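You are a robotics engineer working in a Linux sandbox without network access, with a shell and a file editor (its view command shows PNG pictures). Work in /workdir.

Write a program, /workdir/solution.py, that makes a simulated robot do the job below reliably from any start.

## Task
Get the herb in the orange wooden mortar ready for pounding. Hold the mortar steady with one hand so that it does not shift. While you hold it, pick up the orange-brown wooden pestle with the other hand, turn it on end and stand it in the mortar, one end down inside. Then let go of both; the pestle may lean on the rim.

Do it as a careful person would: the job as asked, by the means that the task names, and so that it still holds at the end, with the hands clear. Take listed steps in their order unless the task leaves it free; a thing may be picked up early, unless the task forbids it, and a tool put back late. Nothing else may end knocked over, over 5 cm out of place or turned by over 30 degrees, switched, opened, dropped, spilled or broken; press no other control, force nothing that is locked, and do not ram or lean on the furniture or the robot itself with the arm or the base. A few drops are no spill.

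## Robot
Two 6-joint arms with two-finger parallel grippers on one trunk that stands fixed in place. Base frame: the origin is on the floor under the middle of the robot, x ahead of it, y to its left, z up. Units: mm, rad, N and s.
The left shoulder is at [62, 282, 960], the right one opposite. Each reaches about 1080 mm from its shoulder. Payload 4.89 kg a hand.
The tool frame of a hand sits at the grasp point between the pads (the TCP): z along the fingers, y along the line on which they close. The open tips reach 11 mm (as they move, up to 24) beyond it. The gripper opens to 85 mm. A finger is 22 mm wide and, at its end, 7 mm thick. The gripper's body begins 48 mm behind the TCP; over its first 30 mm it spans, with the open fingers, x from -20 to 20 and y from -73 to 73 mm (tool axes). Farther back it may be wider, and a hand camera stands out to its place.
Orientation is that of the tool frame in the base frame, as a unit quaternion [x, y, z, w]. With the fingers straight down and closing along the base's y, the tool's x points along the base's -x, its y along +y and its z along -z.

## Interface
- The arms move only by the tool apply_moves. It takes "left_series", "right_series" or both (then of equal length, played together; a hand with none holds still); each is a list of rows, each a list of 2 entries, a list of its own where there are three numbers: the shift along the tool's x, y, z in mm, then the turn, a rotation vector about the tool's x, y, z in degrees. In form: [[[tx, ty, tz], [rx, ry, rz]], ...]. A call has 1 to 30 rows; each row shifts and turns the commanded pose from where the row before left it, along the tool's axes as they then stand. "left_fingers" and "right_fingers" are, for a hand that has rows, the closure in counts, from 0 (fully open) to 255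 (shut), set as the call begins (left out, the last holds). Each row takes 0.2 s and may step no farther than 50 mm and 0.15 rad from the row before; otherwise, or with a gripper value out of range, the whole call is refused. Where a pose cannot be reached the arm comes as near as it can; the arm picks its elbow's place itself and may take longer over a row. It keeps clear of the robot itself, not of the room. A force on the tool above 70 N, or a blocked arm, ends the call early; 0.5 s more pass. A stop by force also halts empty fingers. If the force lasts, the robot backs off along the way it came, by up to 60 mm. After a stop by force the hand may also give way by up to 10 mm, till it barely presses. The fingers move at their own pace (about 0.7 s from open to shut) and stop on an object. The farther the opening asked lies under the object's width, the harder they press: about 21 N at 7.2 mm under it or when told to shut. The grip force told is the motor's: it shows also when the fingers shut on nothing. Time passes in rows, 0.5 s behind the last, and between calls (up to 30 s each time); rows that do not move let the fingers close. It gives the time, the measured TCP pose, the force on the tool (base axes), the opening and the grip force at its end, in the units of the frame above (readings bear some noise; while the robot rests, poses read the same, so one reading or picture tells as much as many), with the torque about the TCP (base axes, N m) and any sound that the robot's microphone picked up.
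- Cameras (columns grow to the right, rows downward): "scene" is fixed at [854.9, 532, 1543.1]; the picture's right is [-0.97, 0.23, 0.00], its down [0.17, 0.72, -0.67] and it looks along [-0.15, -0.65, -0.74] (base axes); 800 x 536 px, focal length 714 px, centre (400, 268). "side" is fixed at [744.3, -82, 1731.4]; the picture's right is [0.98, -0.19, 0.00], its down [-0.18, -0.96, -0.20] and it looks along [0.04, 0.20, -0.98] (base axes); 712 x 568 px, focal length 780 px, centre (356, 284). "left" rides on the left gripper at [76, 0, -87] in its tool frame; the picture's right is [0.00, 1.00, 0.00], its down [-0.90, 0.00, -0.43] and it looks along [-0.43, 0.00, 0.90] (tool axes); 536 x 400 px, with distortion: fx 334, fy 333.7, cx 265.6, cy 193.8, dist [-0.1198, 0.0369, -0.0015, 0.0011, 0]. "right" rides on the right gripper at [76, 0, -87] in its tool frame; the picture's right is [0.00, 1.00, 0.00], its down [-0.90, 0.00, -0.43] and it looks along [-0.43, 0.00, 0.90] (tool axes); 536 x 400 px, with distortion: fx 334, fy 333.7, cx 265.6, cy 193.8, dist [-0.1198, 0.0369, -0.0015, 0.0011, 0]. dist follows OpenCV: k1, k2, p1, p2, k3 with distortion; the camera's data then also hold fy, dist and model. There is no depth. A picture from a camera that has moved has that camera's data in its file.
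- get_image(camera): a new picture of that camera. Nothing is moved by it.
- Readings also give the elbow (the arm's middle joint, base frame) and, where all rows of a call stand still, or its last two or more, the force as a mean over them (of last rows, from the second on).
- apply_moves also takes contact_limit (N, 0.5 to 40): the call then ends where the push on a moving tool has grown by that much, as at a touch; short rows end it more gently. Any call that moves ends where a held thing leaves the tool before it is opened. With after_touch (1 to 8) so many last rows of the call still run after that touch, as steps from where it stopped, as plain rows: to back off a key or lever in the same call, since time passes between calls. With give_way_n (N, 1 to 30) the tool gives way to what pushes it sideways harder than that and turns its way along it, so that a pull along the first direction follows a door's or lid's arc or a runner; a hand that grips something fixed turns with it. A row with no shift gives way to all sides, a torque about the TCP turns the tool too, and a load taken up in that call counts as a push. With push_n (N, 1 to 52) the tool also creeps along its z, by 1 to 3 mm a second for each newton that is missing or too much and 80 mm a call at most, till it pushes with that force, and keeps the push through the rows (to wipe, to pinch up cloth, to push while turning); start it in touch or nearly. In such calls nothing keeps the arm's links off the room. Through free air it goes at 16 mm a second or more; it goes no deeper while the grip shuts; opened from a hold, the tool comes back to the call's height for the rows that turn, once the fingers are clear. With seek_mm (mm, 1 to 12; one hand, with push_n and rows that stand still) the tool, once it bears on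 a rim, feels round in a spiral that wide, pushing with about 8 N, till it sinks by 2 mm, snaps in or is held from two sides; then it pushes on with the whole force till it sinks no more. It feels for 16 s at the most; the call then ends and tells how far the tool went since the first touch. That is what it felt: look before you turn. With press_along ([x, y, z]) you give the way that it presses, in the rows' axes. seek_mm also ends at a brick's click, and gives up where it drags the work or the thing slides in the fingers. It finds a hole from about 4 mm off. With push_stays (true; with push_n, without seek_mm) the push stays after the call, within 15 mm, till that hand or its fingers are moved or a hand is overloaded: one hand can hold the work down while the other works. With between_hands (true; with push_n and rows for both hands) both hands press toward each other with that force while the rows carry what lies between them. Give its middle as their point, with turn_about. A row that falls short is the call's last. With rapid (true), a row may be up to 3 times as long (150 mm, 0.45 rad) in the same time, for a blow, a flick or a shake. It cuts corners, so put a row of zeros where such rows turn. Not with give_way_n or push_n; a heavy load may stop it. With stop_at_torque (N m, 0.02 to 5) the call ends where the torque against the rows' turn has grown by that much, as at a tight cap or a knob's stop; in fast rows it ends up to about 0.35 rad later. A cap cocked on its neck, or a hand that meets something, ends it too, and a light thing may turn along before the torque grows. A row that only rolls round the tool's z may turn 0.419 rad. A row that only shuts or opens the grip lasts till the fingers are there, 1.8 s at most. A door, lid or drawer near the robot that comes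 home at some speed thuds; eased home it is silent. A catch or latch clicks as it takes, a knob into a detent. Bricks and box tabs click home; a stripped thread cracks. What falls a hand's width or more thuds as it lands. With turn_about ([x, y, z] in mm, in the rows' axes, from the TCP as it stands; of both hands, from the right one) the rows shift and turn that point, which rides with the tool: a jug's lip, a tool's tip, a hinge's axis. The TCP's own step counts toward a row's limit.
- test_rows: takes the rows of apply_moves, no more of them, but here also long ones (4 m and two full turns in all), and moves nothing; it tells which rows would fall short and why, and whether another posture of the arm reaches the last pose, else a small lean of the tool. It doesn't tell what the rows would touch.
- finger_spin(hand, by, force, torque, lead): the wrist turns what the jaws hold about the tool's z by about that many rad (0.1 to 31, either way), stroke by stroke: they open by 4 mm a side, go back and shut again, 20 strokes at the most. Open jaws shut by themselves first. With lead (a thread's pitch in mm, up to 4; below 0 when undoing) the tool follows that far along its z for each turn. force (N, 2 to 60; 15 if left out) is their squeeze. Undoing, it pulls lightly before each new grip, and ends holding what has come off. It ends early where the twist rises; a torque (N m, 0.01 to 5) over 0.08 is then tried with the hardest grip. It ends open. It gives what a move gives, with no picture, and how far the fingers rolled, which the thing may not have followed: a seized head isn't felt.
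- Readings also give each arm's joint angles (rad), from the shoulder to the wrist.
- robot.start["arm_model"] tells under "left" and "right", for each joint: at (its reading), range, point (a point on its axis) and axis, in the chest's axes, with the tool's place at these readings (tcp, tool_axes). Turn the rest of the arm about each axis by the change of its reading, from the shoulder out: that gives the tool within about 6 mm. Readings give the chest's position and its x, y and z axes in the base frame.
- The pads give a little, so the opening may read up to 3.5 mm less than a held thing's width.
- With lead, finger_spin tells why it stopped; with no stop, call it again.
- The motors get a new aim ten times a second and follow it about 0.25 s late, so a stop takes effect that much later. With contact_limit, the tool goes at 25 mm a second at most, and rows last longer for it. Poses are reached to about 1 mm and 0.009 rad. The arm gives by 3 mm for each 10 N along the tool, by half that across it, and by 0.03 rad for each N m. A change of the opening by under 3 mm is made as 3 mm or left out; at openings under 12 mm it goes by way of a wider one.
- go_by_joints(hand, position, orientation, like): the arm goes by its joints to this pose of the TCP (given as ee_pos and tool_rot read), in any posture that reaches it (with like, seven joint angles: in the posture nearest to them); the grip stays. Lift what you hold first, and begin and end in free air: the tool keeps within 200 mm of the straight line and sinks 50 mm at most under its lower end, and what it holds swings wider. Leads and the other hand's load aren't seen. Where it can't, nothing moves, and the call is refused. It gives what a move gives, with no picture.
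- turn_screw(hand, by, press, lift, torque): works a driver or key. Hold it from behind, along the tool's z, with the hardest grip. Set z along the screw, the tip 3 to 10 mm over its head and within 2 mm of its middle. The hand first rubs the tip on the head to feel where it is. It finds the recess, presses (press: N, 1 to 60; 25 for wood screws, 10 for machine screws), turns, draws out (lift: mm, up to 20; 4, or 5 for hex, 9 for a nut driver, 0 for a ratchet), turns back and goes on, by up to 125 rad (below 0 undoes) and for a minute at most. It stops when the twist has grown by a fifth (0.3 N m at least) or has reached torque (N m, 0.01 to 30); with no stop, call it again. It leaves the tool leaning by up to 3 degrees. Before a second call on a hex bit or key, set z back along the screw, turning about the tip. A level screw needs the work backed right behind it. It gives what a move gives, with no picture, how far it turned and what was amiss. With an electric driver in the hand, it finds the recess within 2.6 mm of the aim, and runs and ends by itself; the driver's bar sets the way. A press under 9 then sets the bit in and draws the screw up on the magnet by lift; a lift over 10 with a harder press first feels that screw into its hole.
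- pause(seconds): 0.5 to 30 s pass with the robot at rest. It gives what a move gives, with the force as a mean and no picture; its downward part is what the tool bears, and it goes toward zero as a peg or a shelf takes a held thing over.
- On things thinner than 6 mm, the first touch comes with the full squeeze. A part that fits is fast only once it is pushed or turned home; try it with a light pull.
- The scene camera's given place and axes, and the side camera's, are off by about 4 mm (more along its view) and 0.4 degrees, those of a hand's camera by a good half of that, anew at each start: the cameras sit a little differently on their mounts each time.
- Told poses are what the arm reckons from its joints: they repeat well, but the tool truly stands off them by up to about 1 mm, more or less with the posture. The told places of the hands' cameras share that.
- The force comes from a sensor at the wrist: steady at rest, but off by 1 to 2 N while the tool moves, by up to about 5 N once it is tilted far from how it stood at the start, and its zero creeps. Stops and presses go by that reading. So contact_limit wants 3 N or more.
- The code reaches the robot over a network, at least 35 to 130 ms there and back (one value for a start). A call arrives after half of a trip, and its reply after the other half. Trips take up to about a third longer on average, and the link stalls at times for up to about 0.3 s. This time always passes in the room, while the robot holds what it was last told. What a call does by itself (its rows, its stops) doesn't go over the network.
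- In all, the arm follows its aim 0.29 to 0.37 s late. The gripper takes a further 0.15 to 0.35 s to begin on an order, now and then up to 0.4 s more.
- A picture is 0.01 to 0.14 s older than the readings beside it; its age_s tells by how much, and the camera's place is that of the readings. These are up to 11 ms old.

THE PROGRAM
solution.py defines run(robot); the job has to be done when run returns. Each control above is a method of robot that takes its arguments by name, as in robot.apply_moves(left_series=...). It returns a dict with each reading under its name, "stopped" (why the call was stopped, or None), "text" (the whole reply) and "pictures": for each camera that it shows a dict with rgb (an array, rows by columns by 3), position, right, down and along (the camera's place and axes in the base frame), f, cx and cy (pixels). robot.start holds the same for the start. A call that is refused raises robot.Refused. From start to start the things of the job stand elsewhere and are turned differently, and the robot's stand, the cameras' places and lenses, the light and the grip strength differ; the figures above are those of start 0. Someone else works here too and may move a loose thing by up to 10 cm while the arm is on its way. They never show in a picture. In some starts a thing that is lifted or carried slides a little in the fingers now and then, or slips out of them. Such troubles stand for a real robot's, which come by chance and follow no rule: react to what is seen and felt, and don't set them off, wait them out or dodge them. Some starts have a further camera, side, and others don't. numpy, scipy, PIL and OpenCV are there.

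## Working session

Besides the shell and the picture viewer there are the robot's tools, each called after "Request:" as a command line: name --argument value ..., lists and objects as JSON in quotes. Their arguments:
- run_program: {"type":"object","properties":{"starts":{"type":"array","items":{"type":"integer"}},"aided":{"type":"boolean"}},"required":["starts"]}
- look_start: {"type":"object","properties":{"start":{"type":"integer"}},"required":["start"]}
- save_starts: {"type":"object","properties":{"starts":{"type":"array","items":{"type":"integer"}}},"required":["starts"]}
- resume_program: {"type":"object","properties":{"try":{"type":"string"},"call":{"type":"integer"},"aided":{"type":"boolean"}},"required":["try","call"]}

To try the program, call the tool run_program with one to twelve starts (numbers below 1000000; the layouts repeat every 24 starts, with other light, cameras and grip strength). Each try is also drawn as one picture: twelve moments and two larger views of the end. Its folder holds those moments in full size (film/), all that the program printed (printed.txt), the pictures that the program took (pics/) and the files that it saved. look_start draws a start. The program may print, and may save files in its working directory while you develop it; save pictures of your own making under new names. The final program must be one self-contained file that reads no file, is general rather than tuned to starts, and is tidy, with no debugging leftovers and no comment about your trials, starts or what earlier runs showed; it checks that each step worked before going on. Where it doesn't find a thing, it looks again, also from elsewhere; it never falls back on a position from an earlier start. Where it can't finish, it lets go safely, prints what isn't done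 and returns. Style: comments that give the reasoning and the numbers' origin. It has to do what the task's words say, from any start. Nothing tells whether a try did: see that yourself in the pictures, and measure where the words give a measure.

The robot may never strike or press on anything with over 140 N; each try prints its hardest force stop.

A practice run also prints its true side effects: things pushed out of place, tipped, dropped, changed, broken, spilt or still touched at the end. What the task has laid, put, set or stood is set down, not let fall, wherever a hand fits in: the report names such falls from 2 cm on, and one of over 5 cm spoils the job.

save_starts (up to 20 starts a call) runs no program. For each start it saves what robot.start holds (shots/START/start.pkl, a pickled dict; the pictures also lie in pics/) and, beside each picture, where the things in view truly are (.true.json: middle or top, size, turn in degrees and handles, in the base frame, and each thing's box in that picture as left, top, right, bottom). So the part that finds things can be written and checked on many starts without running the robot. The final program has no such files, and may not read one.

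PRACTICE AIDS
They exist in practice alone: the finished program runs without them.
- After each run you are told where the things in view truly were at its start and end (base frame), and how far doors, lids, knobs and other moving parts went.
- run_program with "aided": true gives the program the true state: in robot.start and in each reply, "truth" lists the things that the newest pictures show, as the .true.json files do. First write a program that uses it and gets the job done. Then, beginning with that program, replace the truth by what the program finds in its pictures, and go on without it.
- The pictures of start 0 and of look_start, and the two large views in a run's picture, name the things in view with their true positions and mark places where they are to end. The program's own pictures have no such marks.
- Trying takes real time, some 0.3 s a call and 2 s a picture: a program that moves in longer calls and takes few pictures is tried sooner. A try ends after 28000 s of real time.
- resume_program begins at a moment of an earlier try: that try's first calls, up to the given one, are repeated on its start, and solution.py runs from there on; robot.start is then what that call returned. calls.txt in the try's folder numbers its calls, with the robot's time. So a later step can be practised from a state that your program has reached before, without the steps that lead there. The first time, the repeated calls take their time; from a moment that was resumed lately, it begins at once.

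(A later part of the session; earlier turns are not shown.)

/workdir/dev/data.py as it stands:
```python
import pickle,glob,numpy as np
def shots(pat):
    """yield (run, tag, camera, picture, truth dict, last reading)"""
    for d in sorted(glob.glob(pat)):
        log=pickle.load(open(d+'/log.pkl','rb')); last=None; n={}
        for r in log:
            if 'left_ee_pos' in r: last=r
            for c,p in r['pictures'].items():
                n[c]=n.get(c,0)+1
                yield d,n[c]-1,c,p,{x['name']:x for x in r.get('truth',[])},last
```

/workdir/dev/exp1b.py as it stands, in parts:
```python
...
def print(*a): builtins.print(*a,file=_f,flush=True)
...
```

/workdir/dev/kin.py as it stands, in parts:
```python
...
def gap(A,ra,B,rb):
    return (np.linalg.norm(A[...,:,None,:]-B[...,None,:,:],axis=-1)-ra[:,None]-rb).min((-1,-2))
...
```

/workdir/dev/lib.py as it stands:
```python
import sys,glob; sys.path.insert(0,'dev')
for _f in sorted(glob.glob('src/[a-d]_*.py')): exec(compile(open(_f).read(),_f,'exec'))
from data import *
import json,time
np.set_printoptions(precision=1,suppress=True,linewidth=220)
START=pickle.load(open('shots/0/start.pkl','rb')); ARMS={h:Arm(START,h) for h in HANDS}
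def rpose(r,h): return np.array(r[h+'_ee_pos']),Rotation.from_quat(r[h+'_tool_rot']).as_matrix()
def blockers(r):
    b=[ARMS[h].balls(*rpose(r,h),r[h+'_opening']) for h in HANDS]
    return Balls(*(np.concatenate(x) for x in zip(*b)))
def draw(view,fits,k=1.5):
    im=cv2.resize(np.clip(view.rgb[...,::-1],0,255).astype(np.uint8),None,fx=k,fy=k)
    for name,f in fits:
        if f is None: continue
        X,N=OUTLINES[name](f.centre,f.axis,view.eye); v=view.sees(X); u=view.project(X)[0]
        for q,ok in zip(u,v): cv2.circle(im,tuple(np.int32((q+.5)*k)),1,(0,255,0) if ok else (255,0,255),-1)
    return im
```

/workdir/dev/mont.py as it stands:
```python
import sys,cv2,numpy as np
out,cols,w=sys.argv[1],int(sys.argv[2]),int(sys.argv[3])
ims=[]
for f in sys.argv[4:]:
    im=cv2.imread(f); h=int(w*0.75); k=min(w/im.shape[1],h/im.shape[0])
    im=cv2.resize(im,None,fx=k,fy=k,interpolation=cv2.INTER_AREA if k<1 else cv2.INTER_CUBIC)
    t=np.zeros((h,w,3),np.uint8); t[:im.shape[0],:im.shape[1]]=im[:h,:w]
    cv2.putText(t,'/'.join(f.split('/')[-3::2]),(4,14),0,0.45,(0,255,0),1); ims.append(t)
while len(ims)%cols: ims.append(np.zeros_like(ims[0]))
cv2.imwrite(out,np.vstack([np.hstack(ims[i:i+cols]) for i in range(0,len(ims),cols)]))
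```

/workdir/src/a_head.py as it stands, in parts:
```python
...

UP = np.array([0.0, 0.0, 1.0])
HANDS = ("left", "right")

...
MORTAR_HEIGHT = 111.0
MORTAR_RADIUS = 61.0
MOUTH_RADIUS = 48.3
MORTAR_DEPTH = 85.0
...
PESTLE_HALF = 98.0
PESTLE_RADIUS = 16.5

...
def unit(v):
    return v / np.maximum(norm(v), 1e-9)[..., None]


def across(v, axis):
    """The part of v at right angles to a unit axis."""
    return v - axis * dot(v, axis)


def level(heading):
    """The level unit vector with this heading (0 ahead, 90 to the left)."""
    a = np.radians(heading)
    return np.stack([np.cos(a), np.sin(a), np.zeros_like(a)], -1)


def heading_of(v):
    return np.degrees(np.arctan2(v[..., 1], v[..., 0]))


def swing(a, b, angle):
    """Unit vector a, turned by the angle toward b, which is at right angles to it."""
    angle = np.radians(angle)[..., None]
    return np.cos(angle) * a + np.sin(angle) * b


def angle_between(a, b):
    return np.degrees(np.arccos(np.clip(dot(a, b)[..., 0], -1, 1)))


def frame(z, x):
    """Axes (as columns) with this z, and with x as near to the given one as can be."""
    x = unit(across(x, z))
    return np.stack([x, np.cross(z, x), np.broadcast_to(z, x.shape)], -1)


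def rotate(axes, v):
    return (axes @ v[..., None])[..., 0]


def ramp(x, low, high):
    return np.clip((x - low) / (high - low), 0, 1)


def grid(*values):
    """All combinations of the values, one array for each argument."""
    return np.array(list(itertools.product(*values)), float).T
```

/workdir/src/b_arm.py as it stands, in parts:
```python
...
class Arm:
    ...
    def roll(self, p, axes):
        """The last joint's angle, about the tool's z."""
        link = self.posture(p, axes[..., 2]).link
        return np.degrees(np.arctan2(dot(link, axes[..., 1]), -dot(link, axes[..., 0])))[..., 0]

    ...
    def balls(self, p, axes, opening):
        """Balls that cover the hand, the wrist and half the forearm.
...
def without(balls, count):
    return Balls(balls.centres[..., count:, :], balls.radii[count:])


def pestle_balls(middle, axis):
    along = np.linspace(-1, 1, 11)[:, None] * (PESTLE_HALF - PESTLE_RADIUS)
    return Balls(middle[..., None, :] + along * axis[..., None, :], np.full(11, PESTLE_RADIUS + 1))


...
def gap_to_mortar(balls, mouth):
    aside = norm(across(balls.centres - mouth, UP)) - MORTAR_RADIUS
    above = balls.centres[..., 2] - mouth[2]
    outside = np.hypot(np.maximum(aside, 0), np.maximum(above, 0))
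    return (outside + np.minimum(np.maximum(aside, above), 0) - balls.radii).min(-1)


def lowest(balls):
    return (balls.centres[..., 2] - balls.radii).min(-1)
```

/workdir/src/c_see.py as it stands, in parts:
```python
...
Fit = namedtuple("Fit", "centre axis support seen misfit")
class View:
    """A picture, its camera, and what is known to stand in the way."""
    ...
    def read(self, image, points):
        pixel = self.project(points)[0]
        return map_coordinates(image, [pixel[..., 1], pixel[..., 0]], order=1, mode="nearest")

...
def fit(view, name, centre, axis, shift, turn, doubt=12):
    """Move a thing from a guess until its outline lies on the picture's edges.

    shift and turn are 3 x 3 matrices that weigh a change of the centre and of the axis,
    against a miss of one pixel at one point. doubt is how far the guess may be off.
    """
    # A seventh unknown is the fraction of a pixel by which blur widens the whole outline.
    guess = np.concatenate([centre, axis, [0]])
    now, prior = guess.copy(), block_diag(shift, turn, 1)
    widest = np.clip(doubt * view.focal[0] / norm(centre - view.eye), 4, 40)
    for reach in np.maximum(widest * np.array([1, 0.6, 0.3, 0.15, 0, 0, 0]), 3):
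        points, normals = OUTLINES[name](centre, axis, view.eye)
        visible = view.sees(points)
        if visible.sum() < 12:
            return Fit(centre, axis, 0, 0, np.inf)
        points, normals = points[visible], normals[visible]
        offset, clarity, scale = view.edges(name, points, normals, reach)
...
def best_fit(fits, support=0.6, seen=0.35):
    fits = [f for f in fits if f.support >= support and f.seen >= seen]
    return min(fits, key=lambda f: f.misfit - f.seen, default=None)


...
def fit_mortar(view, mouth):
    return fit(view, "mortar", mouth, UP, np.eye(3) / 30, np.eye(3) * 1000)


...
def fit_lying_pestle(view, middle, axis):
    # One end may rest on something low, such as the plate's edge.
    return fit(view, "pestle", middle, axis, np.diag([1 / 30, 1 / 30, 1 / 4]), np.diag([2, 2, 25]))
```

View /workdir/dev/z.png

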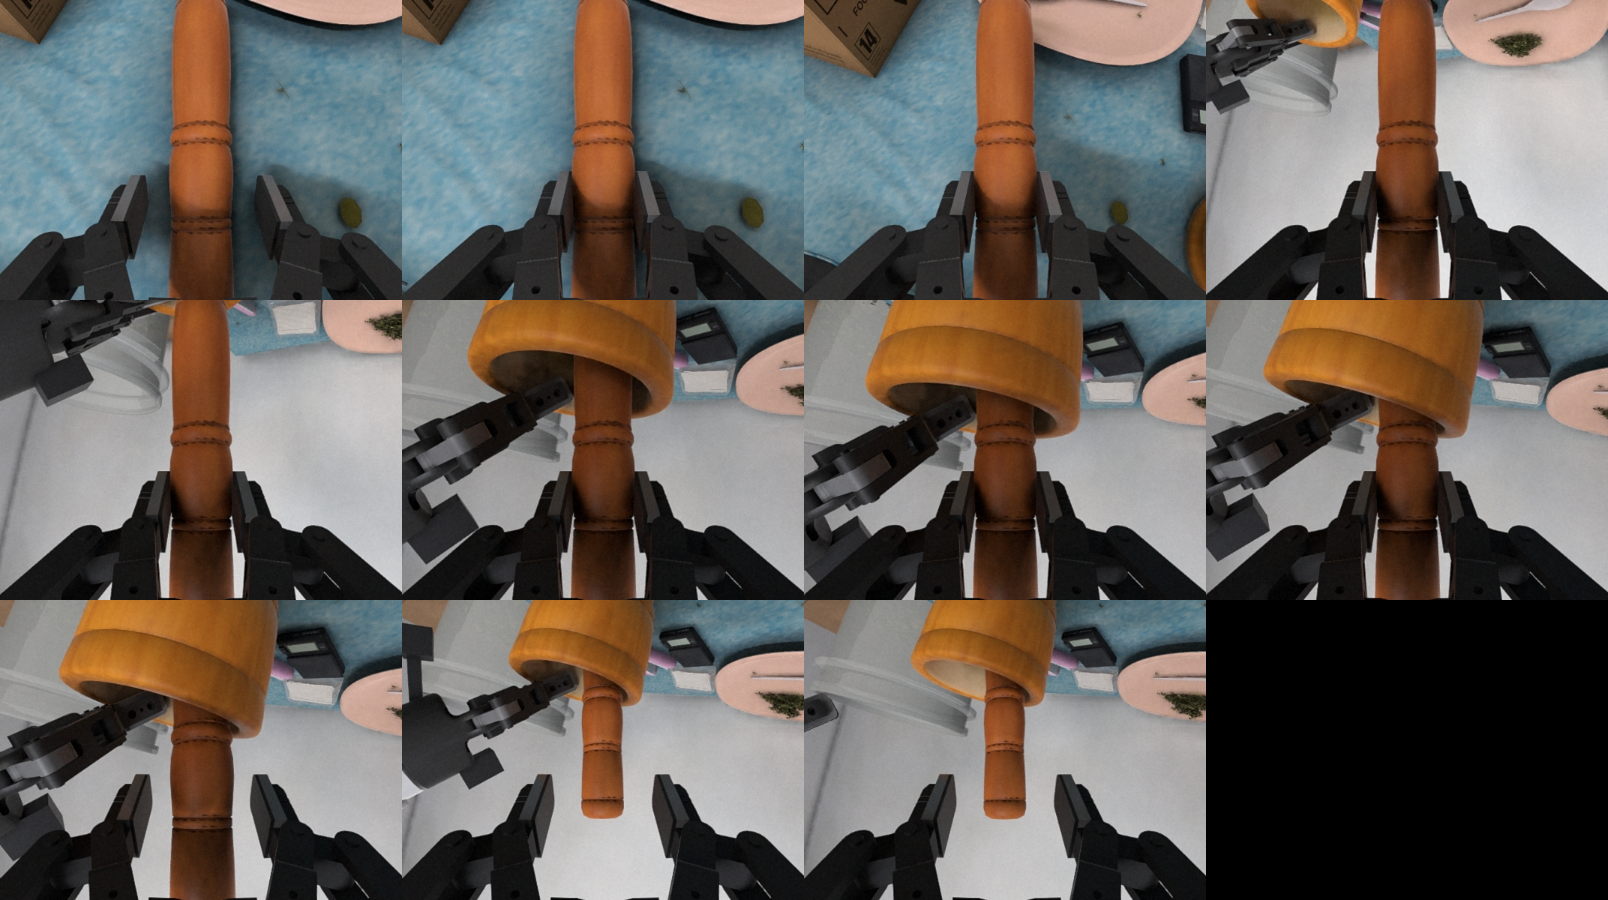

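```bash
cd /workdir && cat >> src/c_see.py <<'EOF'


def fit_held_pestle(view, middle, axis, closing):
    """Between flat pads the pestle can only slide and swivel, both at right angles to them."""
    squeezed = np.outer(closing, closing)
    aside = np.cross(closing, axis)
    return best_fit((fit(view, "pestle", middle + slide * axis, swing(axis, aside, swivel),
                         np.eye(3) / 20 + squeezed / 2, np.eye(3) * 2 + 50 * squeezed, doubt=4)
                     for slide in range(-24, 25, 8) for swivel in (-10, 0, 10)), seen=0.15)


def fit_standing_pestle(view, mouth):
    """Try every way in which the pestle can lean from the mortar's floor against its rim."""
    fits = []
    for azimuth, lean, way in grid(range(0, 360, 30), (18, 30), (1, -1)).T:
        foot, up = leaning(mouth, azimuth, lean)
        fits.append(fit(view, "pestle", foot + FOOT * up, way * up, np.eye(3) / 10, np.eye(3) * 5))
    return best_fit(fits, support=0.7, seen=0.2)


def leaning(mouth, azimuth, lean):
    """Foot and upward axis of a pestle that touches both floor and rim at this lean."""
    rise = MORTAR_DEPTH - PESTLE_RADIUS
    aside = MOUTH_RADIUS - (PESTLE_RADIUS + rise * np.sin(np.radians(lean))) / np.cos(np.radians(lean))
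    return mouth - rise * UP + np.asarray(aside)[..., None] * level(azimuth), swing(UP, level(azimuth), lean)
EOF
sed -i 's/^PESTLE_RADIUS = 16.5/PESTLE_RADIUS = 16.5\nFOOT = PESTLE_HALF - PESTLE_RADIUS  # from the middle to the centre of a rounded end/' src/a_head.py
cat > dev/t_hand.py <<'EOF'
exec(open('dev/lib.py').read())
tiles=[]
rng=np.random.default_rng(0)
t=np.radians(40); ax0=np.array([np.cos(t),0,np.sin(t)]); up0=np.array([np.sin(t),0,-np.cos(t)]); m0=40*ax0-11*up0
for d,i,c,p,T,last in shots('runs/006_start*'):
    if d[-1] in '34' or c!='left': continue
    M=np.array([*T['wooden mortar']['centre'][:2],861.]) if 'wooden mortar' in T else None
    if i in(4,5,6,8):
        P,R=rpose(last,'left'); v=View(p,blockers(last),M); t0=time.time()
        g=m0+ax0*rng.uniform(-20,20); a=swing(ax0,up0,rng.uniform(-12,12))
        f=fit_held_pestle(v,P+R@g,R@a,R[:,1])
        if f is None: print(d,i,None); continue
        m,a=R.T@(f.centre-P),R.T@f.axis
        print(d[-7:],i,'slide/aside/y',np.array([(m-m0)@ax0,(m-m0)@up0,m[1]]),'swivel',np.degrees([a@up0,a[1]]),'vs truth',f.centre-T['wooden pestle']['centre'],np.round(np.array(f[2:])*100),round(time.time()-t0,1))
        if len(tiles)<4: tiles.append(draw(v,[('pestle',f)],1))
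    if i in(11,12):
        v=View(p,blockers(last),M); t0=time.time(); f=fit_standing_pestle(v,M)
        if f is None: print(d,i,None); continue
        print(d[-7:],i,'standing',f.centre-T['wooden pestle']['centre'],angle_between(f.axis,-UP),np.round(np.array(f[2:])*100),round(time.time()-t0,1))
        if len(tiles)<6: tiles.append(draw(v,[('pestle',f)],1))
cv2.imwrite('dev/z.png',np.vstack([np.hstack(tiles[i:i+3]) for i in(0,3)]))
EOF
python dev/t_hand.py
```

```text
_start0 4 slide/aside/y [  7.7 -17.3   0.9] swivel [2.2 0.1] vs truth [  7.7   0.7 -17.5] [88. 72. 54.] 0.5
_start0 5 slide/aside/y [ 0.2 -8.8  0.3] swivel [ 0.6 -0.1] vs truth [ 5.8 -5.5 -1.1] [82. 62. 60.] 0.5
_start0 6 slide/aside/y [ 0.8 -8.8 -0.5] swivel [2.8 0.1] vs truth [ 6.1 -5.1 -1.1] [88. 65. 60.] 0.4
_start0 8 slide/aside/y [-1.  -5.6 -0.2] swivel [7.8 0.4] vs truth [ 2.8 -2.8 -0.3] [86. 34. 71.] 0.3
_start0 11 standing [ 1.5 -3.1 -0.9] 18.773132275522315 [96. 58. 31.] 1.0
_start0 12 standing [ 1.2 -2.8 -0.9] 18.885601164786433 [99. 58. 28.] 1.0
_start1 4 slide/aside/y [ 2.  -2.4 -0.7] swivel [2.1 0.2] vs truth [ 1.3  0.9 -3.4] [97. 68. 39.] 0.4
_start1 5 slide/aside/y [ 3.2 -4.6 -2.5] swivel [4.2 0.5] vs truth [ 3.  -4.9 -1.7] [90. 65. 54.] 0.5
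_start1 6 slide/aside/y [ 2.2 -3.9 -2.7] swivel [2.  0.1] vs truth [ 2.4 -4.7 -1.9] [93. 65. 53.] 0.4
_start1 8 slide/aside/y [ 1.2 -2.  -2.8] swivel [8.4 0.8] vs truth [ 0.7 -3.7 -0.8] [88. 34. 73.] 0.3
_start1 11 standing [-0.3 -3.5 -0.6] 18.541892969653126 [98. 60. 34.] 0.9
_start1 12 standing [ 23.5 -22.   -4.5] 16.988665609255158 [91. 58. 31.] 1.0
start10 4 slide/aside/y [ 0.4  4.5 -2.8] swivel [0.8 0.2] vs truth [-0.3  3.1  3.9] [100.  71.  34.] 0.4
start10 5 slide/aside/y [-0.1  2.  -1.4] swivel [0.8 0.2] vs truth [-1.8  0.4  0.6] [84. 56. 54.] 0.4
start10 6 slide/aside/y [-0.9  3.3 -2.2] swivel [0.1 0.1] vs truth [-3.5  0.8  1.5] [88. 62. 50.] 0.4
start10 8 slide/aside/y [-1.3  5.2 -1.4] swivel [10.2  1.2] vs truth [-4.4  2.1  1.2] [90. 34. 68.] 0.3
start10 11 standing [ 29.5 -23.    6.2] 167.49317551853002 [94. 65. 26.] 1.0
start10 12 standing [ 30.4 -23.4   6. ] 167.4819795297932 [94. 65. 25.] 1.0
_start2 4 slide/aside/y [ 0.6  2.7 -0.6] swivel [ 1.9 -0. ] vs truth [1.  0.2 1.6] [100.  66.  33.] 0.4
_start2 5 slide/aside/y [ 2.1 -0.6 -1.6] swivel [ 2.5 -0.1] vs truth [ 1.  -3.1 -2.3] [85. 58. 57.] 0.4
_start2 6 slide/aside/y [ 4.9  2.9 -1.3] swivel [ 1.6 -0.2] vs truth [-1.4 -0.2 -0.9] [91. 62. 51.] 0.4
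_start2 8 slide/aside/y [ 4.   4.4 -1.1] swivel [11.8  0.8] vs truth [-2.7  0.4 -0.2] [94. 38. 74.] 0.3
_start2 11 standing [ 22.9 -18.8  -3.1] 14.98857295835179 [90. 56. 28.] 1.0
_start2 12 standing [ 21.9 -18.5  -4.6] 15.187042569609831 [91. 56. 26.] 1.1
_start6 4 slide/aside/y [2.3 0.3 2.3] swivel [ 1.1 -0.2] vs truth [ 2.  -1.4 -0.4] [98. 71. 44.] 0.4
_start6 5 slide/aside/y [-6.2 -9.2  1.7] swivel [ 9.5 -0.1] vs truth [ 9.1 -2.8  7.5] [76. 53. 77.] 0.4
_start6 6 slide/aside/y [ 1.  -1.   0.8] swivel [ 1.  -0.4] vs truth [ 2.2  1.2 -0.9] [77. 52. 71.] 0.4
_start6 8 slide/aside/y [1.9 0.8 1.5] swivel [20.3 -0.1] vs truth [ 0.6  1.4 -2.1] [ 69.  27. 104.] 0.4
_start6 11 standing [ 3.7 -0.4 -1.9] 18.25350097063869 [97. 56. 28.] 1.0
_start6 12 standing [ 0.4  2.6 -0.3] 18.699088007025324 [98. 58. 31.] 1.1
_start7 4 slide/aside/y [ 1.6 -0.8 -1.1] swivel [ 1.8 -0.6] vs truth [ 1.1  1.3 -1.1] [93. 62. 50.] 0.5
_start7 5 slide/aside/y [ 0.5 -2.  -0.9] swivel [ 4.5 -0.2] vs truth [ 2.2 -1.8 -0.4] [87. 60. 63.] 0.5
_start7 6 slide/aside/y [-0.7 -1.4 -1.3] swivel [ 3.9 -0.3] vs truth [ 1.1 -1.9  0.6] [85. 58. 66.] 0.4
_start7 8 slide/aside/y [-1.4  2.5 -0.3] swivel [8.8 0.1] vs truth [-2.1  0.8  1. ] [93. 31. 62.] 0.3
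_start7 11 standing [ 21.6 -17.2  -1.2] 14.650862459918054 [90. 55. 27.] 1.1
_start7 12 standing [ 21.  -17.   -1.8] 14.769537532190478 [90. 55. 28.] 1.1
_start8 4 slide/aside/y [ 1.2 -2.2  0.3] swivel [1.5 0.1] vs truth [ 1.7  0.  -2.9] [94. 65. 48.] 0.5
_start8 5 slide/aside/y [ 5.8 -2.7 -1.5] swivel [ 0.4 -0.1] vs truth [ 0.6 -2.9 -0.5] [86. 59. 53.] 0.5
_start8 6 slide/aside/y [  8.6 -10.6  -2.1] swivel [2.9 0.2] vs truth [ 7.1 -8.3 -1.4] [90. 69. 62.] 0.5
_start8 8 slide/aside/y [ 4.  -1.4 -1.7] swivel [8.4 0.7] vs truth [ 0.5 -2.2  1.2] [89. 38. 71.] 0.4
_start8 11 standing [-0.6 -2.1  1.1] 18.275082187107483 [98. 60. 36.] 0.9
_start8 12 standing [ 0.1 -2.7  1.2] 18.632298095475036 [98. 61. 37.] 1.1
_start9 4 slide/aside/y [-1.2  6.4 -0.3] swivel [ 2.  -0.2] vs truth [-1.1 -0.1  5.5] [100.  66.  30.] 0.4
_start9 5 slide/aside/y [-2.6  2.1  0.7] swivel [4.5 0.1] vs truth [-0.4  1.7  2.2] [93. 61. 60.] 0.4
_start9 6 slide/aside/y [-2.8  2.2  0.4] swivel [ 3.9 -0. ] vs truth [-1.4  2.3  3. ] [90. 59. 63.] 0.5
_start9 8 slide/aside/y [-2.3  3.9  0.6] swivel [6.6 0.2] vs truth [-2.   2.4  2. ] [93. 32. 65.] 0.4
_start9 11 standing [-4.8  4.9  1.4] 18.588978623781937 [95. 57. 33.] 1.1
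_start9 12 standing [-4.2  4.6  1.8] 18.76390919393267 [96. 58. 34.] 1.1
```

View /workdir/dev/z.png

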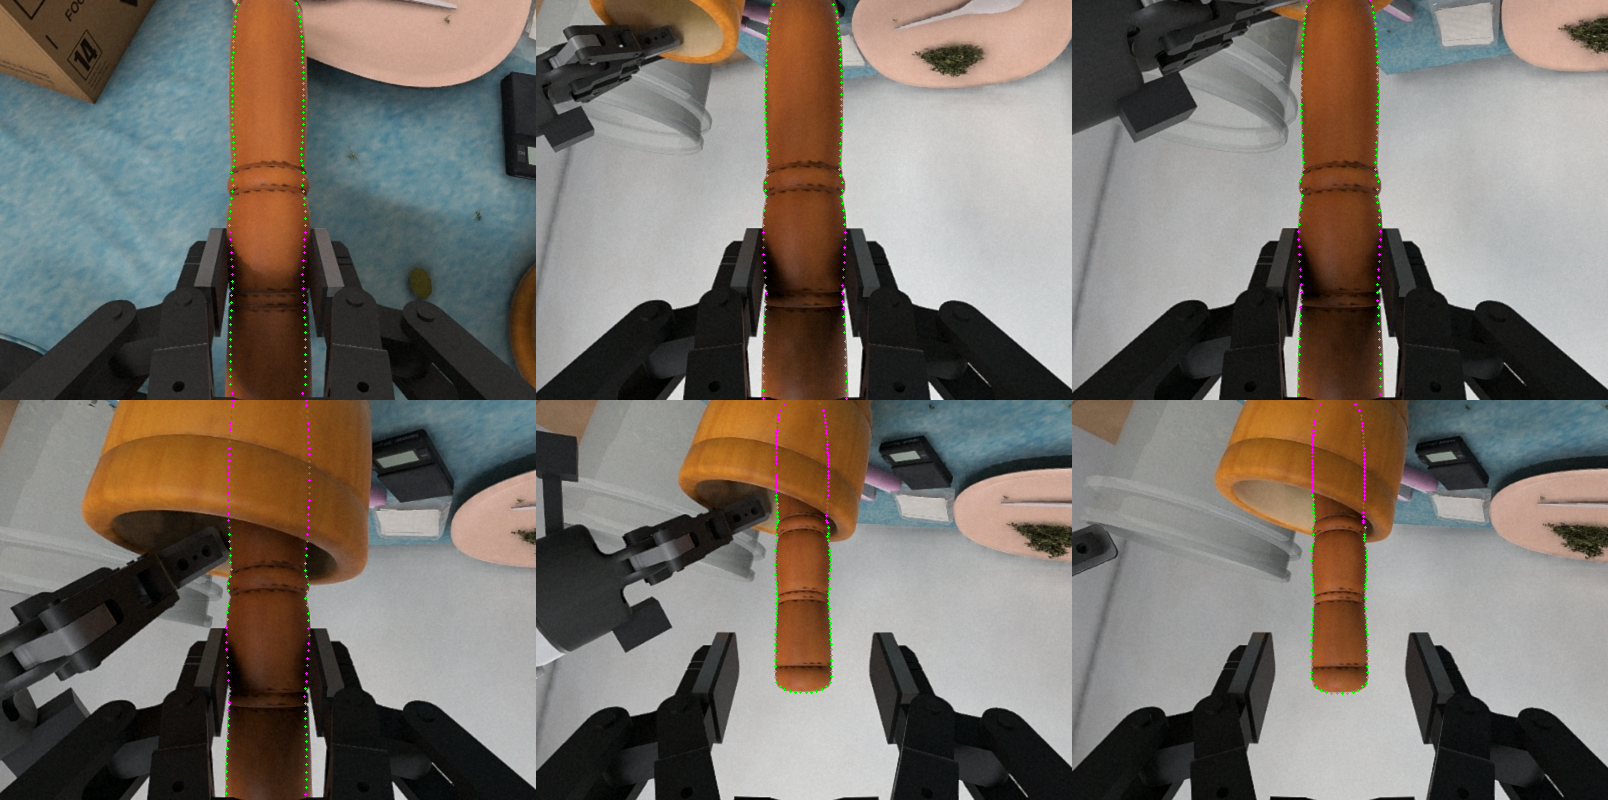

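```bash
cd /workdir && cat > dev/t_hand2.py <<'EOF'
src=open('dev/lib.py').read()
exec(src)
code=open('src/c_see.py').read()
t=np.radians(40); ax0=np.array([np.cos(t),0,np.sin(t)]); up0=np.array([np.sin(t),0,-np.cos(t)]); m0=40*ax0-11*up0
data=[x for x in shots('runs/006_start*') if x[0][-1] not in '34' and x[2]=='left']
for w in (3,6,15):
  exec(code.replace("block_diag(shift, turn, 1)",f"block_diag(shift, turn, {w})"))
  rng=np.random.default_rng(0); E={}
  for d,i,c,p,T,last in data:
    M=np.array([*T['wooden mortar']['centre'][:2],861.]) if 'wooden mortar' in T else None
    if i in(3,4,5,6,8):
        P,R=rpose(last,'left'); v=View(p,blockers(last),M)
        g=m0+ax0*rng.uniform(-20,20); a=swing(ax0,up0,rng.uniform(-12,12))
        f=fit_held_pestle(v,P+R@g,R@a,R[:,1])
        if f is None: print(d,i,None); continue
        m,a=R.T@(f.centre-P),R.T@f.axis; e=R.T@(f.centre-T['wooden pestle']['centre'])
        E.setdefault(i,[]).append([e@ax0,e@up0,e[1],np.degrees(a@up0),(e+FOOT*(a-ax0))@up0,f.support*100])
    if i in(11,12):
        v=View(p,blockers(last),M); f=fit_standing_pestle(v,M)
        if f is None: print(d,i,None); continue
        E.setdefault(i,[]).append([*(f.centre-T['wooden pestle']['centre']),angle_between(f.axis,-UP),0,f.support*100])
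  for k,v in E.items(): v=np.array(v); print(w,k,'mean',v.mean(0),'sd',v.std(0),'max',np.abs(v).max(0))
EOF
python dev/t_hand2.py; python dev/mont.py dev/z.png 3 536 $(ls runs/006_start0/pics/*right.png | tail -4) $(ls runs/006_start1/pics/*right.png | tail -3| head -2)
```

```text
3 3 mean [ 0.9 -0.7 -0.1  1.9  2.  95.6] sd [1.2 4.3 1.5 0.4 4.4 3.8] max [ 2.7  9.9  2.9  2.5  8.8 98.9]
3 4 mean [ 1.1 -1.3 -0.1  1.7  1.1 96.5] sd [0.9 4.  1.4 0.4 4.  3.7] max [  1.9   9.    3.    2.1   8.1 100. ]
3 5 mean [-0.3 -4.7 -0.6  4.   1.  86.3] sd [3.9 5.  1.3 3.7 3.4 5.6] max [ 9.6 15.5  2.2 12.9  7.  92.9]
3 6 mean [ 0.8 -2.7 -0.7  2.3  0.6 86.9] sd [1.7 3.3 1.4 1.6 3.4 4. ] max [ 3.5  8.4  2.3  4.3  7.3 90.2]
3 8 mean [-0.1  0.1 -0.6 10.9 15.6 86.2] sd [1.4 2.7 1.2 4.7 7.8 8.7] max [ 2.   4.7  2.4 22.8 33.9 94.1]
3 11 mean [ 1.3 -2.1  0.3 18.1  0.  97.7] sd [1.4 2.  0.8 0.5 0.  1.1] max [  3.7   4.4   1.5  18.7   0.  100. ]
3 12 mean [ 1.1 -1.8  0.3 18.1  0.  98.6] sd [2.  2.5 0.9 0.5 0.  1.1] max [  4.4   4.9   1.7  18.6   0.  100. ]
6 3 mean [ 1.  -0.5 -0.1  1.8  2.1 95.6] sd [1.3 4.3 1.5 0.4 4.4 4.4] max [  2.7   9.7   2.9   2.5   8.9 100. ]
6 4 mean [ 1.1 -1.3 -0.1  1.6  0.9 97.2] sd [0.9 4.  1.4 0.4 4.  2.6] max [  2.1   9.1   3.    2.    8.1 100. ]
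6 5 mean [-0.  -5.  -0.6  4.4  1.2 86.4] sd [4.  4.9 1.4 3.4 3.1 5.6] max [ 9.6 15.5  2.2 12.8  7.  92.9]
6 6 mean [ 0.6 -2.9 -0.7  2.3  0.4 87.6] sd [2.2 3.1 1.4 1.6 3.4 4.3] max [ 4.2  8.4  2.3  4.3  7.  92.4]
6 8 mean [-1.3 -0.6 -0.7 10.2 13.9 86.2] sd [4.  2.3 1.2 4.9 8.  8.5] max [11.5  4.8  2.4 22.5 33.  93. ]
6 11 mean [ 1.8 -2.3  0.6 18.1  0.  96.6] sd [2.1 2.7 0.9 0.4 0.  2.1] max [  5.1   5.4   1.9  18.6   0.  100. ]
6 12 mean [ 2.  -2.5  0.3 18.1  0.  97.1] sd [2.2 2.5 0.8 0.5 0.  2.1] max [  5.8   5.9   1.4  18.7   0.  100. ]
15 3 mean [ 0.9 -0.6 -0.1  1.9  2.2 95.9] sd [1.2 4.2 1.5 0.4 4.3 4. ] max [  2.7   9.6   2.9   2.5   8.9 100. ]
15 4 mean [ 1.1 -1.4 -0.1  1.6  0.9 96.6] sd [0.9 3.9 1.4 0.4 4.  3.2] max [  2.    9.    3.    2.    8.1 100. ]
15 5 mean [-0.  -5.  -0.6  4.3  1.2 86.2] sd [3.9 4.9 1.4 3.4 3.1 5.8] max [ 9.5 15.5  2.1 12.8  6.9 94. ]
15 6 mean [ 0.7 -2.8 -0.7  2.1  0.3 87.3] sd [2.2 3.1 1.4 1.4 3.4 4.4] max [ 4.2  8.5  2.3  4.2  6.9 93.7]
15 8 mean [-1.2 -0.6 -0.7 10.1 13.8 86.8] sd [4.1 2.4 1.2 4.9 8.  8.3] max [11.5  4.8  2.4 22.4 32.8 94.1]
15 11 mean [ 2.1 -2.6  0.3 18.   0.  96.4] sd [2.2 2.6 0.8 0.4 0.  2. ] max [  5.6   5.7   1.6  18.6   0.  100. ]
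15 12 mean [ 2.3 -2.6  0.3 18.   0.  96.9] sd [2.2 2.6 1.1 0.6 0.  1.8] max [ 6.3  6.2  2.2 18.8  0.  98.8]
```

View /workdir/dev/z.png

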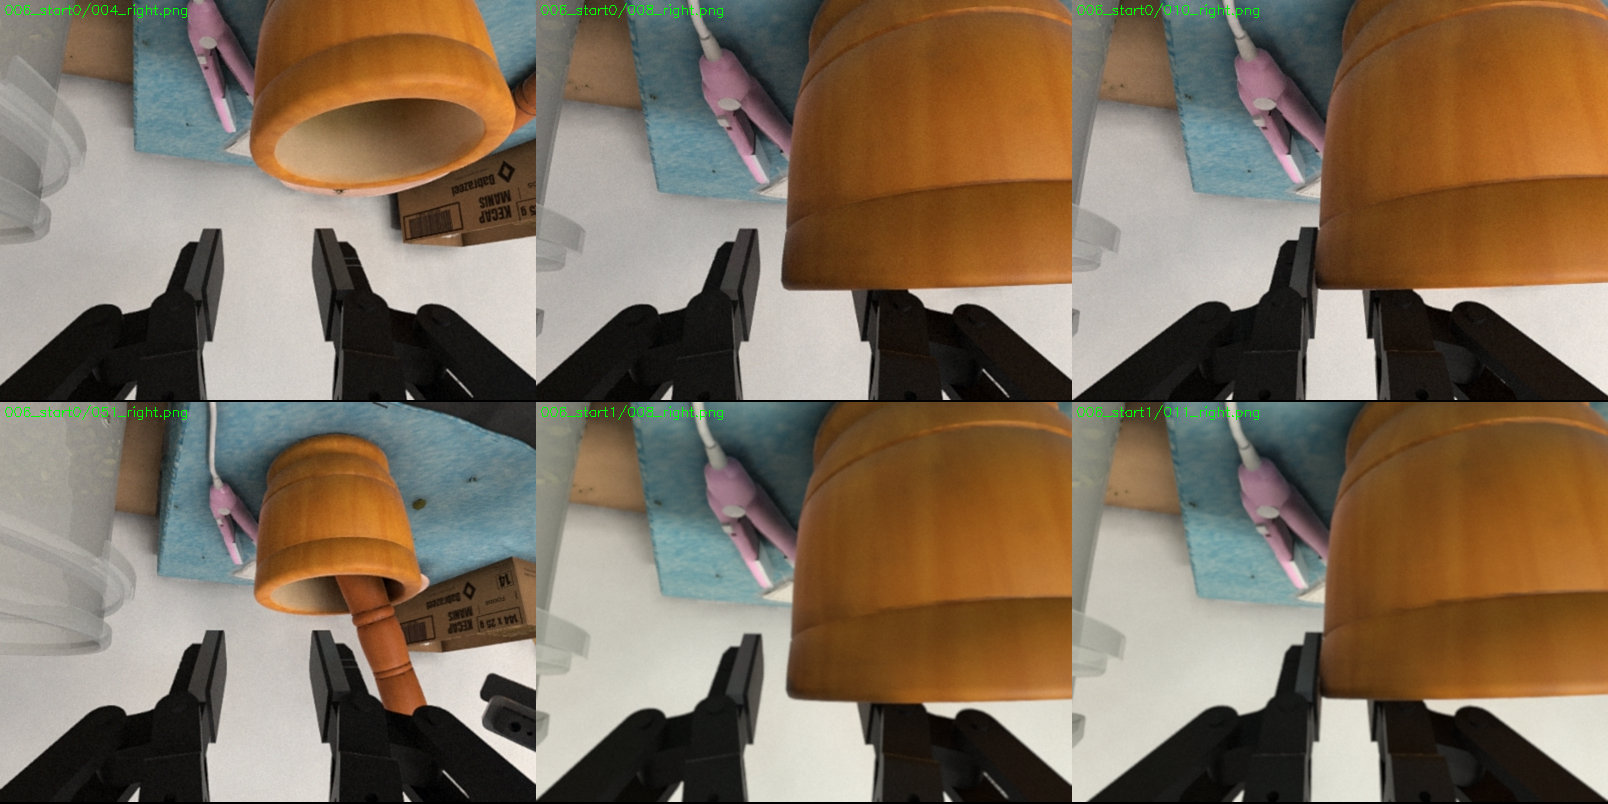

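```bash
cd /workdir && cat > dev/t_sym.py <<'EOF'
exec(open('dev/lib.py').read())
def sym(p):
    grey=np.log(np.asarray(p['rgb'],np.float32)[230:330].mean(-1)+20)
    slope=np.clip(cv2.Sobel(cv2.GaussianBlur(grey,(0,0),1),cv2.CV_32F,1,0),-.5,.5)
    # convolving a row with itself sums products of pixels mirrored about each column
    match=-sum(np.convolve(r,r) for r in slope)
    col=np.arange(len(match))/2
    near=np.abs(col-p['cx'])<20
    i=(match*near).argmax()
    return col[i]-p['cx'],match[i]/np.sort((match*near)[np.abs(col-col[i])>3])[-1]
E={}
for d,i,c,p,T,last in shots('runs/006_*'):
    if c in HANDS and i<2:
        P,R=rpose(last,c); v=View(p,blockers(last))
        if c=='right': M=np.array([*T['wooden mortar']['centre'][:2],861.]); f=fit_mortar(v,M)
        else: M=np.array(T['wooden pestle']['centre']); f=fit_lying_pestle(v,M,level(16.))
        s,q=sym(p); e=R.T@(f.centre-M); print(d[-7:],c,i,'sym %.1f q %.1f'%(s,q),e,'resid %.1f'%(e[1]-s*112/334))
        E.setdefault((c,i),[]).append([e[1],e[1]-s*112/334,e[1]-s*140/334,*(v.axes@(f.centre-M))])
for k,v in E.items(): print(k,np.mean(v,0),np.std(v,0))
for s in range(10):
    d=pickle.load(open(f'shots/{s}/start.pkl','rb')); print(s,[np.round(sym(d['pictures'][h]),1) for h in HANDS])
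EOF
python dev/t_sym.py
```

```text
_start0 right 0 sym 2.9 q 4.9 [ 1.5  0.1 -1.3] resid -0.8
_start0 right 1 sym 2.9 q 7.5 [ 1.8 -0.8 -0.7] resid -1.8
_start0 left 0 sym 2.9 q 24.5 [-4.2  1.3  2.3] resid 0.4
_start0 left 1 sym 2.9 q 11.3 [-4.2  1.1  3.4] resid 0.2
_start1 right 0 sym 7.4 q 4.1 [-1.4  2.3 -0.1] resid -0.2
_start1 right 1 sym 7.4 q 7.2 [-1.3  1.8 -0.6] resid -0.7
_start1 left 0 sym -2.6 q 14.8 [ 0.4 -1.   1.1] resid -0.1
_start1 left 1 sym -2.6 q 13.5 [-0.1 -0.9  0.9] resid -0.0
start10 right 0 sym 3.9 q 4.5 [ 7.7  0.9 -3.5] resid -0.4
start10 right 1 sym 3.9 q 9.5 [ 7.3  0.1 -3.2] resid -1.2
start10 left 0 sym -5.6 q 3.9 [ 2.  -3.1 -3.1] resid -1.2
start10 left 1 sym -5.6 q 20.3 [ 2.  -2.8 -1.7] resid -0.9
_start2 right 0 sym -1.6 q 3.9 [ 2.3 -1.1 -2.6] resid -0.6
_start2 right 1 sym -1.6 q 9.8 [ 2.3 -1.7 -2.7] resid -1.1
_start2 left 0 sym -0.1 q 20.7 [ 1.8 -0.7 -1.7] resid -0.7
_start2 left 1 sym -0.1 q 21.1 [ 1.7 -0.4 -0.5] resid -0.4
_start3 right 0 sym -2.6 q 4.7 [ 3.9 -1.3  0.3] resid -0.4
_start3 right 1 sym -2.6 q 7.7 [ 3.1 -1.2  0.8] resid -0.3
_start3 left 0 sym -1.6 q 23.4 [-0.6 -2.  -3. ] resid -1.5
_start3 left 1 sym -1.6 q 8.8 [-1.  -2.  -1.4] resid -1.5
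_start4 right 0 sym -8.1 q 5.9 [-0.1 -3.1  0.3] resid -0.4
_start4 right 1 sym -8.6 q 6.6 [-0.3 -3.6  0.4] resid -0.7
_start4 left 0 sym -7.1 q 3.7 [-1.2 -2.2 -1.1] resid 0.2
_start4 left 1 sym -7.1 q 8.4 [-2.  -2.  -0.3] resid 0.4
_start6 right 0 sym -2.6 q 2.9 [ 1.5 -1.3 -1.7] resid -0.4
_start6 right 1 sym -2.6 q 8.1 [ 1.2 -1.4 -1.7] resid -0.6
_start6 left 0 sym 6.4 q 2.4 [ 1.9  1.9 -1.1] resid -0.2
_start6 left 1 sym 6.4 q 4.4 [ 1.7  2.1 -0.4] resid -0.0
_start7 right 0 sym -0.6 q 4.5 [ 2.1 -0.8 -2. ] resid -0.6
_start7 right 1 sym -1.1 q 12.7 [ 1.8 -1.3 -1.7] resid -1.0
_start7 left 0 sym 0.4 q 34.1 [ 1.  -1.1 -2.6] resid -1.3
_start7 left 1 sym 0.4 q 11.4 [ 1.  -0.9 -0.7] resid -1.1
_start8 right 0 sym -1.1 q 3.9 [ 1.7 -1.3 -0.7] resid -0.9
_start8 right 1 sym -1.1 q 9.5 [ 2.  -1.9 -0.3] resid -1.5
_start8 left 0 sym -0.1 q 52.1 [-0.2 -0.  -0.5] resid -0.0
_start8 left 1 sym -0.1 q 22.9 [-0.6  0.2  1.3] resid 0.2
_start9 right 0 sym -2.1 q 5.1 [ 2.7 -0.5 -5. ] resid 0.2
_start9 right 1 sym -2.1 q 10.1 [ 2.7 -2.2 -3.9] resid -1.5
_start9 left 0 sym 2.9 q 147.0 [ 2.   0.  -6.7] resid -1.0
_start9 left 1 sym 2.9 q 7.1 [ 1.3 -0.3 -4.1] resid -1.2
('right', 0) [-0.6 -0.4 -0.4 -0.6 -1.3 -2.4] [1.4 0.3 0.5 1.4 1.8 2.2]
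('right', 1) [-1.2 -1.  -1.  -1.2 -1.3 -2.1] [1.4 0.5 0.6 1.4 1.7 2. ]
('left', 0) [-0.7 -0.5 -0.5 -0.7  0.4 -1.6] [1.5 0.6 0.7 1.5 1.3 2.7]
('left', 1) [-0.6 -0.4 -0.4 -0.6  0.2 -0.3] [1.4 0.6 0.7 1.4 1.3 2.3]
0 [array([2.9, 5.7]), array([2.9, 5.1])]
1 [array([-2.6,  5.8]), array([7.4, 2.8])]
2 [array([-0.1,  4.3]), array([-1.6,  2.5])]
3 [array([-1.6, 12.3]), array([-2.6,  6.6])]
4 [array([-6.6,  5.2]), array([-8.1,  8.8])]
5 [array([6.4, 5.5]), array([-1.1,  7.1])]
6 [array([6.4, 4.8]), array([-2.6,  5.1])]
7 [array([0.4, 6.1]), array([-1.1,  3.9])]
8 [array([-0.1,  4.8]), array([-0.6,  4.7])]
9 [array([2.9, 7.2]), array([-2.1,  7.2])]
```

```bash
cd /workdir && python - <<'EOF'
s=open('src/c_see.py').read()
s=s.replace("block_diag(shift, turn, 1)","block_diag(shift, turn, 3)")
open('src/c_see.py','w').write(s)
s=open('src/a_head.py').read()
s=s.replace("MORTAR_RADIUS = 61.0","MORTAR_RADIUS = 61.4").replace("MOUTH_RADIUS = 48.3","MOUTH_RADIUS = 48.6")
open('src/a_head.py','w').write(s)
EOF
cat > src/d_plan.py <<'EOF'


# ---------------------------------------------------------------- planning

# A margin is a clearance or a distance from an arm's limit, as a share of what is wanted.
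# Plans are tried in the order of preference, and the first with this much is taken.
GOOD_MARGIN = 0.6

# Openings. Flat pads read 17 on the curved 13 mm wall, and 32.5 on the pestle.
ON_WALL, AROUND_WALL = 17.0, 36.0
ON_PESTLE, AROUND_PESTLE = 32.5, 54.0

# The pestle is set down a little off centre, toward the side it will lean to. It then
# rests steeply enough for its foot not to slide, with its weight well inside the rim.
FOOT_ASIDE = 8.0
ENTRY_LEAN = 10.0
RESTING_LEAN = 17.0
ENTRY_RISE = MORTAR_DEPTH + 35  # clears the rim even if the pestle has slid in the fingers

# A held pestle, in tool axes: the centre of its lower end, and the way up from there.
Held = namedtuple("Held", "foot up")


def first_good(plans):
    """Of (margin, plan) pairs, the first good one, or else the best."""
    best = (-np.inf, None)
    for margin, plan in plans:
        if margin > best[0]:
            best = (margin, plan)
        if margin >= GOOD_MARGIN:
            break
    return best


def comfort(arm, pose):
    """The margin to full stretch, to the wrist's singularity and to the last joint's stop."""
    posture = arm.posture(pose.p, pose.axes[..., 2])
    return np.min([posture.slack / 20, (posture.squareness - 10) / 20,
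                   (arm.roll_limit - np.abs(arm.roll(*pose))) / 10], 0)


def pinch_pose(arm, mouth, heading, tilt):
    """Pads on both faces of the wall, on the side away from the other arm.

    The middle of the curved piece of wall between the pads lies 52 mm from the mortar's
    axis. The pads lie mostly beyond the TCP, so it stays 3 mm short of the tangent point.
    """
    ahead = level(heading)
    p = mouth + 51.8 * level(heading - 90 * arm.inward) - 3 * ahead - 3 * UP
    return Pose(p, frame(swing(-UP, ahead, tilt), -UP))


def grasp_pose(middle, way, tilt, camera):
    """Fingers slanted along the pestle, toward the end that is to go down.

    40 mm behind the middle, the pads close on the handle's bulge and will stay clear of
    the rim. 11 mm above the axis, the tips pass 3 mm over the table as they shut.
    """
    way = unit(across(way, UP))
    return Pose(middle - 40 * way + 11 * UP, frame(swing(-UP, way, tilt), camera * way))


def as_held(pose, middle, way):
    """The pestle in tool axes. The pads centre it between them."""
    middle, way = np.array([middle - pose.p, way]) @ pose.axes * [1, 0, 1]
    return Held(middle + FOOT * unit(way), -unit(way))


def standing_pose(held, mouth, heading, azimuth, rise=0.0, lean=ENTRY_LEAN):
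    """The hand's pose with the pestle's foot this far over the mortar's floor."""
    # Higher up the foot keeps farther to the free side, away from the holding fingers.
    aside = (FOOT_ASIDE + 0.1 * rise) * level(azimuth)
    foot = mouth + aside + (rise + PESTLE_RADIUS - MORTAR_DEPTH) * UP
    axes = frame(swing(UP, level(azimuth), lean), level(heading)) @ frame(held.up, TOOL_Z).T
    return Pose(foot - rotate(axes, held.foot), axes)


def plan_standing(arm, held, mouth, holder):
    """The hand's heading and the direction of lean that leave the most room."""
    turn, azimuth = grid(range(-60, 61, 10), range(0, 360, 15))
    heading = heading_of(mouth - arm.shoulder) + turn
    stages = [(rise, ENTRY_LEAN, ON_PESTLE, 0) for rise in np.linspace(ENTRY_RISE, 0, 4)]
    stages += [(0, RESTING_LEAN, AROUND_PESTLE, back) for back in (0, 60)]
    margins = []
    for rise, lean, opening, back in stages:
        pose = standing_pose(held, mouth, heading, azimuth, rise, lean)
        pestle = pestle_balls(pose.p + rotate(pose.axes, held.foot + FOOT * held.up),
                              rotate(pose.axes, held.up))
        hand = arm.balls(*backed(pose, back), opening)
        margins += [comfort(arm, backed(pose, back)), gap(hand, holder) / 25,
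                    gap(pestle, holder) / 18, gap_to_mortar(hand, mouth) / 12]
    # The worst margin decides; the others only break near ties.
    worst = np.min(margins, 0)
    best = (worst + 0.3 * np.minimum(margins, 1.5).mean(0)).argmax()
    return worst[best], (heading[best], azimuth[best])


def plan_grasp(arm, pestle, mouth, holder):
    """A grasp from which the pestle can also be stood up; the thick end down if it can be."""
    def plans():
        for camera, end, tilt in itertools.product((1, -1), (1, -1), (40, 30, 50, 20, 10)):
            pose = grasp_pose(pestle.centre, end * pestle.axis, tilt, camera)
            margins = []
            for rise in (0, 60):
                hand = arm.balls(*raised(pose, rise), AROUND_PESTLE)
                over_table = lowest(without(hand, arm.FINGER_BALLS)) - pestle.centre[2] + PESTLE_RADIUS
                margins += [comfort(arm, raised(pose, rise)), gap(hand, holder) / 25,
                            gap_to_mortar(hand, mouth) / 10, over_table / 50]
            if min(margins) > 0:
                held = as_held(pose, pestle.centre, end * pestle.axis)
                margins.append(plan_standing(arm, held, mouth, holder)[0])
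            yield min(margins), (end, tilt, camera)
    return first_good(plans())


def plan_hold(arms, pestle, mouth):
    """Which hand holds the mortar, and how, so that the other hand can do its part."""
    def plans():
        natural = HANDS[::-1] if pestle.centre[1] > mouth[1] else HANDS
        for (holder, picker), tilt, turn in itertools.product(
                (natural, natural[::-1]), (48, 35, 60), (10, 30, -10, 50)):
            arm = arms[holder]
            heading = heading_of(mouth - arm.shoulder) + turn * arm.inward
            pose = pinch_pose(arm, mouth, heading, tilt)
            margin = min(comfort(arm, pose), comfort(arm, raised(pose, 45)))
            if margin > 0:
                margin = min(margin, plan_grasp(arms[picker], pestle, mouth, arm.balls(*pose, ON_WALL))[0])
            yield margin, (holder, picker, heading, tilt)
    return first_good(plans())
EOF
python - <<'EOF'
s=open('/workdir/src/a_head.py').read()
s=s.replace('UP = np.array([0.0, 0.0, 1.0])\n','UP = TOOL_Z = np.array([0.0, 0.0, 1.0])\n')
s=s.replace('''def ramp(x''','''Pose = namedtuple("Pose", "p axes")


def raised(pose, rise):
    return Pose(pose.p + rise * UP, pose.axes)


def backed(pose, distance):
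    """The pose drawn back along the fingers."""
    return Pose(pose.p - distance * pose.axes[..., 2], pose.axes)


def ramp(x''')
open('/workdir/src/a_head.py','w').write(s)
EOF
cat > dev/t_plan.py <<'EOF'
exec(open('dev/lib.py').read())
print({h:ARMS[h].inward for h in HANDS}, np.round(np.degrees(START['arm_model']['left']['range'])).tolist())
for M in ([896,-74],[896,-124],[946,-124]):
    mouth=np.array([*M,861.]); pe=Fit(np.array([M[0]+17,M[1]+201,766.5]),level(16.),1,1,0)
    t0=time.time(); m,pl=plan_hold(ARMS,pe,mouth); hold=ARMS[pl[0]].balls(*pinch_pose(ARMS[pl[0]],mouth,*pl[2:]),ON_WALL)
    g=plan_grasp(ARMS[pl[1]],pe,mouth,hold); pose=grasp_pose(pe.centre,g[1][0]*pe.axis,*g[1][1:]); held=as_held(pose,pe.centre,g[1][0]*pe.axis)
    s=plan_standing(ARMS[pl[1]],held,mouth,hold); print(m,pl,g,s,held,time.time()-t0)
    for rise,lean,op,back in[(120,10,32.5,0),(100,10,32.5,0),(80,10,32.5,0),(40,10,32.5,0),(0,10,32.5,0),(0,17,54,0),(0,17,54,60)]:
        po=standing_pose(held,mouth,*s[1],rise,lean); pb=pestle_balls(po.p+rotate(po.axes,held.foot+FOOT*held.up),rotate(po.axes,held.up)); hb=ARMS['left'].balls(*backed(po,back),op); q=ARMS['left'].posture(po.p,po.axes[:,2])
        print('   ',rise,np.array([q.slack,q.squareness,ARMS['left'].roll(*po),gap(hb,hold),gap(pb,hold),gap_to_mortar(hb,mouth)]))
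EOF
python dev/t_plan.py
```

```text
{'left': np.float64(-1.0), 'right': np.float64(1.0)} [[-170.0, 170.0], [-95.0, 112.0], [0.0, 0.0], [2.0, 164.0], [-66.0, 273.0], [-170.0, 170.0], [-175.0, 175.0]]
0.8535897721639549 ('right', 'left', np.float64(32.48213792469113), 48) (np.float64(0.8535897721639549), (1, 40, 1)) (np.float64(1.0013893871582285), (np.float64(-60.581138887363565), np.float64(75.0))) Held(foot=array([86. ,  0. , 86.5]), up=array([-0.8,  0. , -0.6])) 0.4345974922180176
    120 [ 92.1  45.8  30.   76.6  27.2 147.6]
    100 [ 95.3  45.9  29.9  65.7  20.1 127.6]
    80 [ 98.   46.   29.7  56.5  18.  107.6]
    40 [101.6  46.2  29.4  47.3  21.5  67.6]
    0 [103.   46.4  29.1  26.1  24.   27.6]
    0 [103.   40.6  23.4  34.9  31.3  22.4]
    0 [103.   40.6  23.4  84.3  31.3  65.3]
0.8535897721639549 ('right', 'left', np.float64(29.496293213320644), 48) (np.float64(0.8535897721639549), (1, 40, 1)) (np.float64(1.001727350446501), (np.float64(-63.054820065693946), np.float64(75.0))) Held(foot=array([86. ,  0. , 86.5]), up=array([-0.8,  0. , -0.6])) 0.46843719482421875
    120 [ 68.5  46.3  29.3  76.8  26.9 147.7]
    100 [ 71.4  46.4  29.1  65.9  20.1 127.7]
    80 [ 73.8  46.5  29.   56.8  18.  107.7]
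    40 [77.  46.7 28.7 46.6 21.5 67.7]
    0 [78.  46.9 28.4 25.8 24.  27.7]
    0 [78.6 41.1 22.4 34.6 31.9 22.5]
    0 [78.6 41.1 22.4 84.  31.9 65.3]
0.8535897721639549 ('right', 'left', np.float64(28.472806423100515), 48) (np.float64(0.8535897721639549), (1, 40, 1)) (np.float64(1.0015008411733983), (np.float64(-61.55159588297316), np.float64(75.0))) Held(foot=array([86. ,  0. , 86.5]), up=array([-0.8,  0. , -0.6])) 0.4842197895050049
    120 [ 24.9  47.   28.3  76.3  26.8 147.6]
    100 [ 27.7  47.1  28.1  65.5  20.1 127.6]
    80 [ 30.   47.1  28.   56.3  18.  107.6]
    40 [33.  47.3 27.7 46.1 21.5 67.6]
    0 [34.  47.5 27.5 25.4 24.  27.6]
    0 [34.2 41.9 21.4 33.8 32.1 22.4]
    0 [34.2 41.9 21.4 82.2 32.1 65.3]
```

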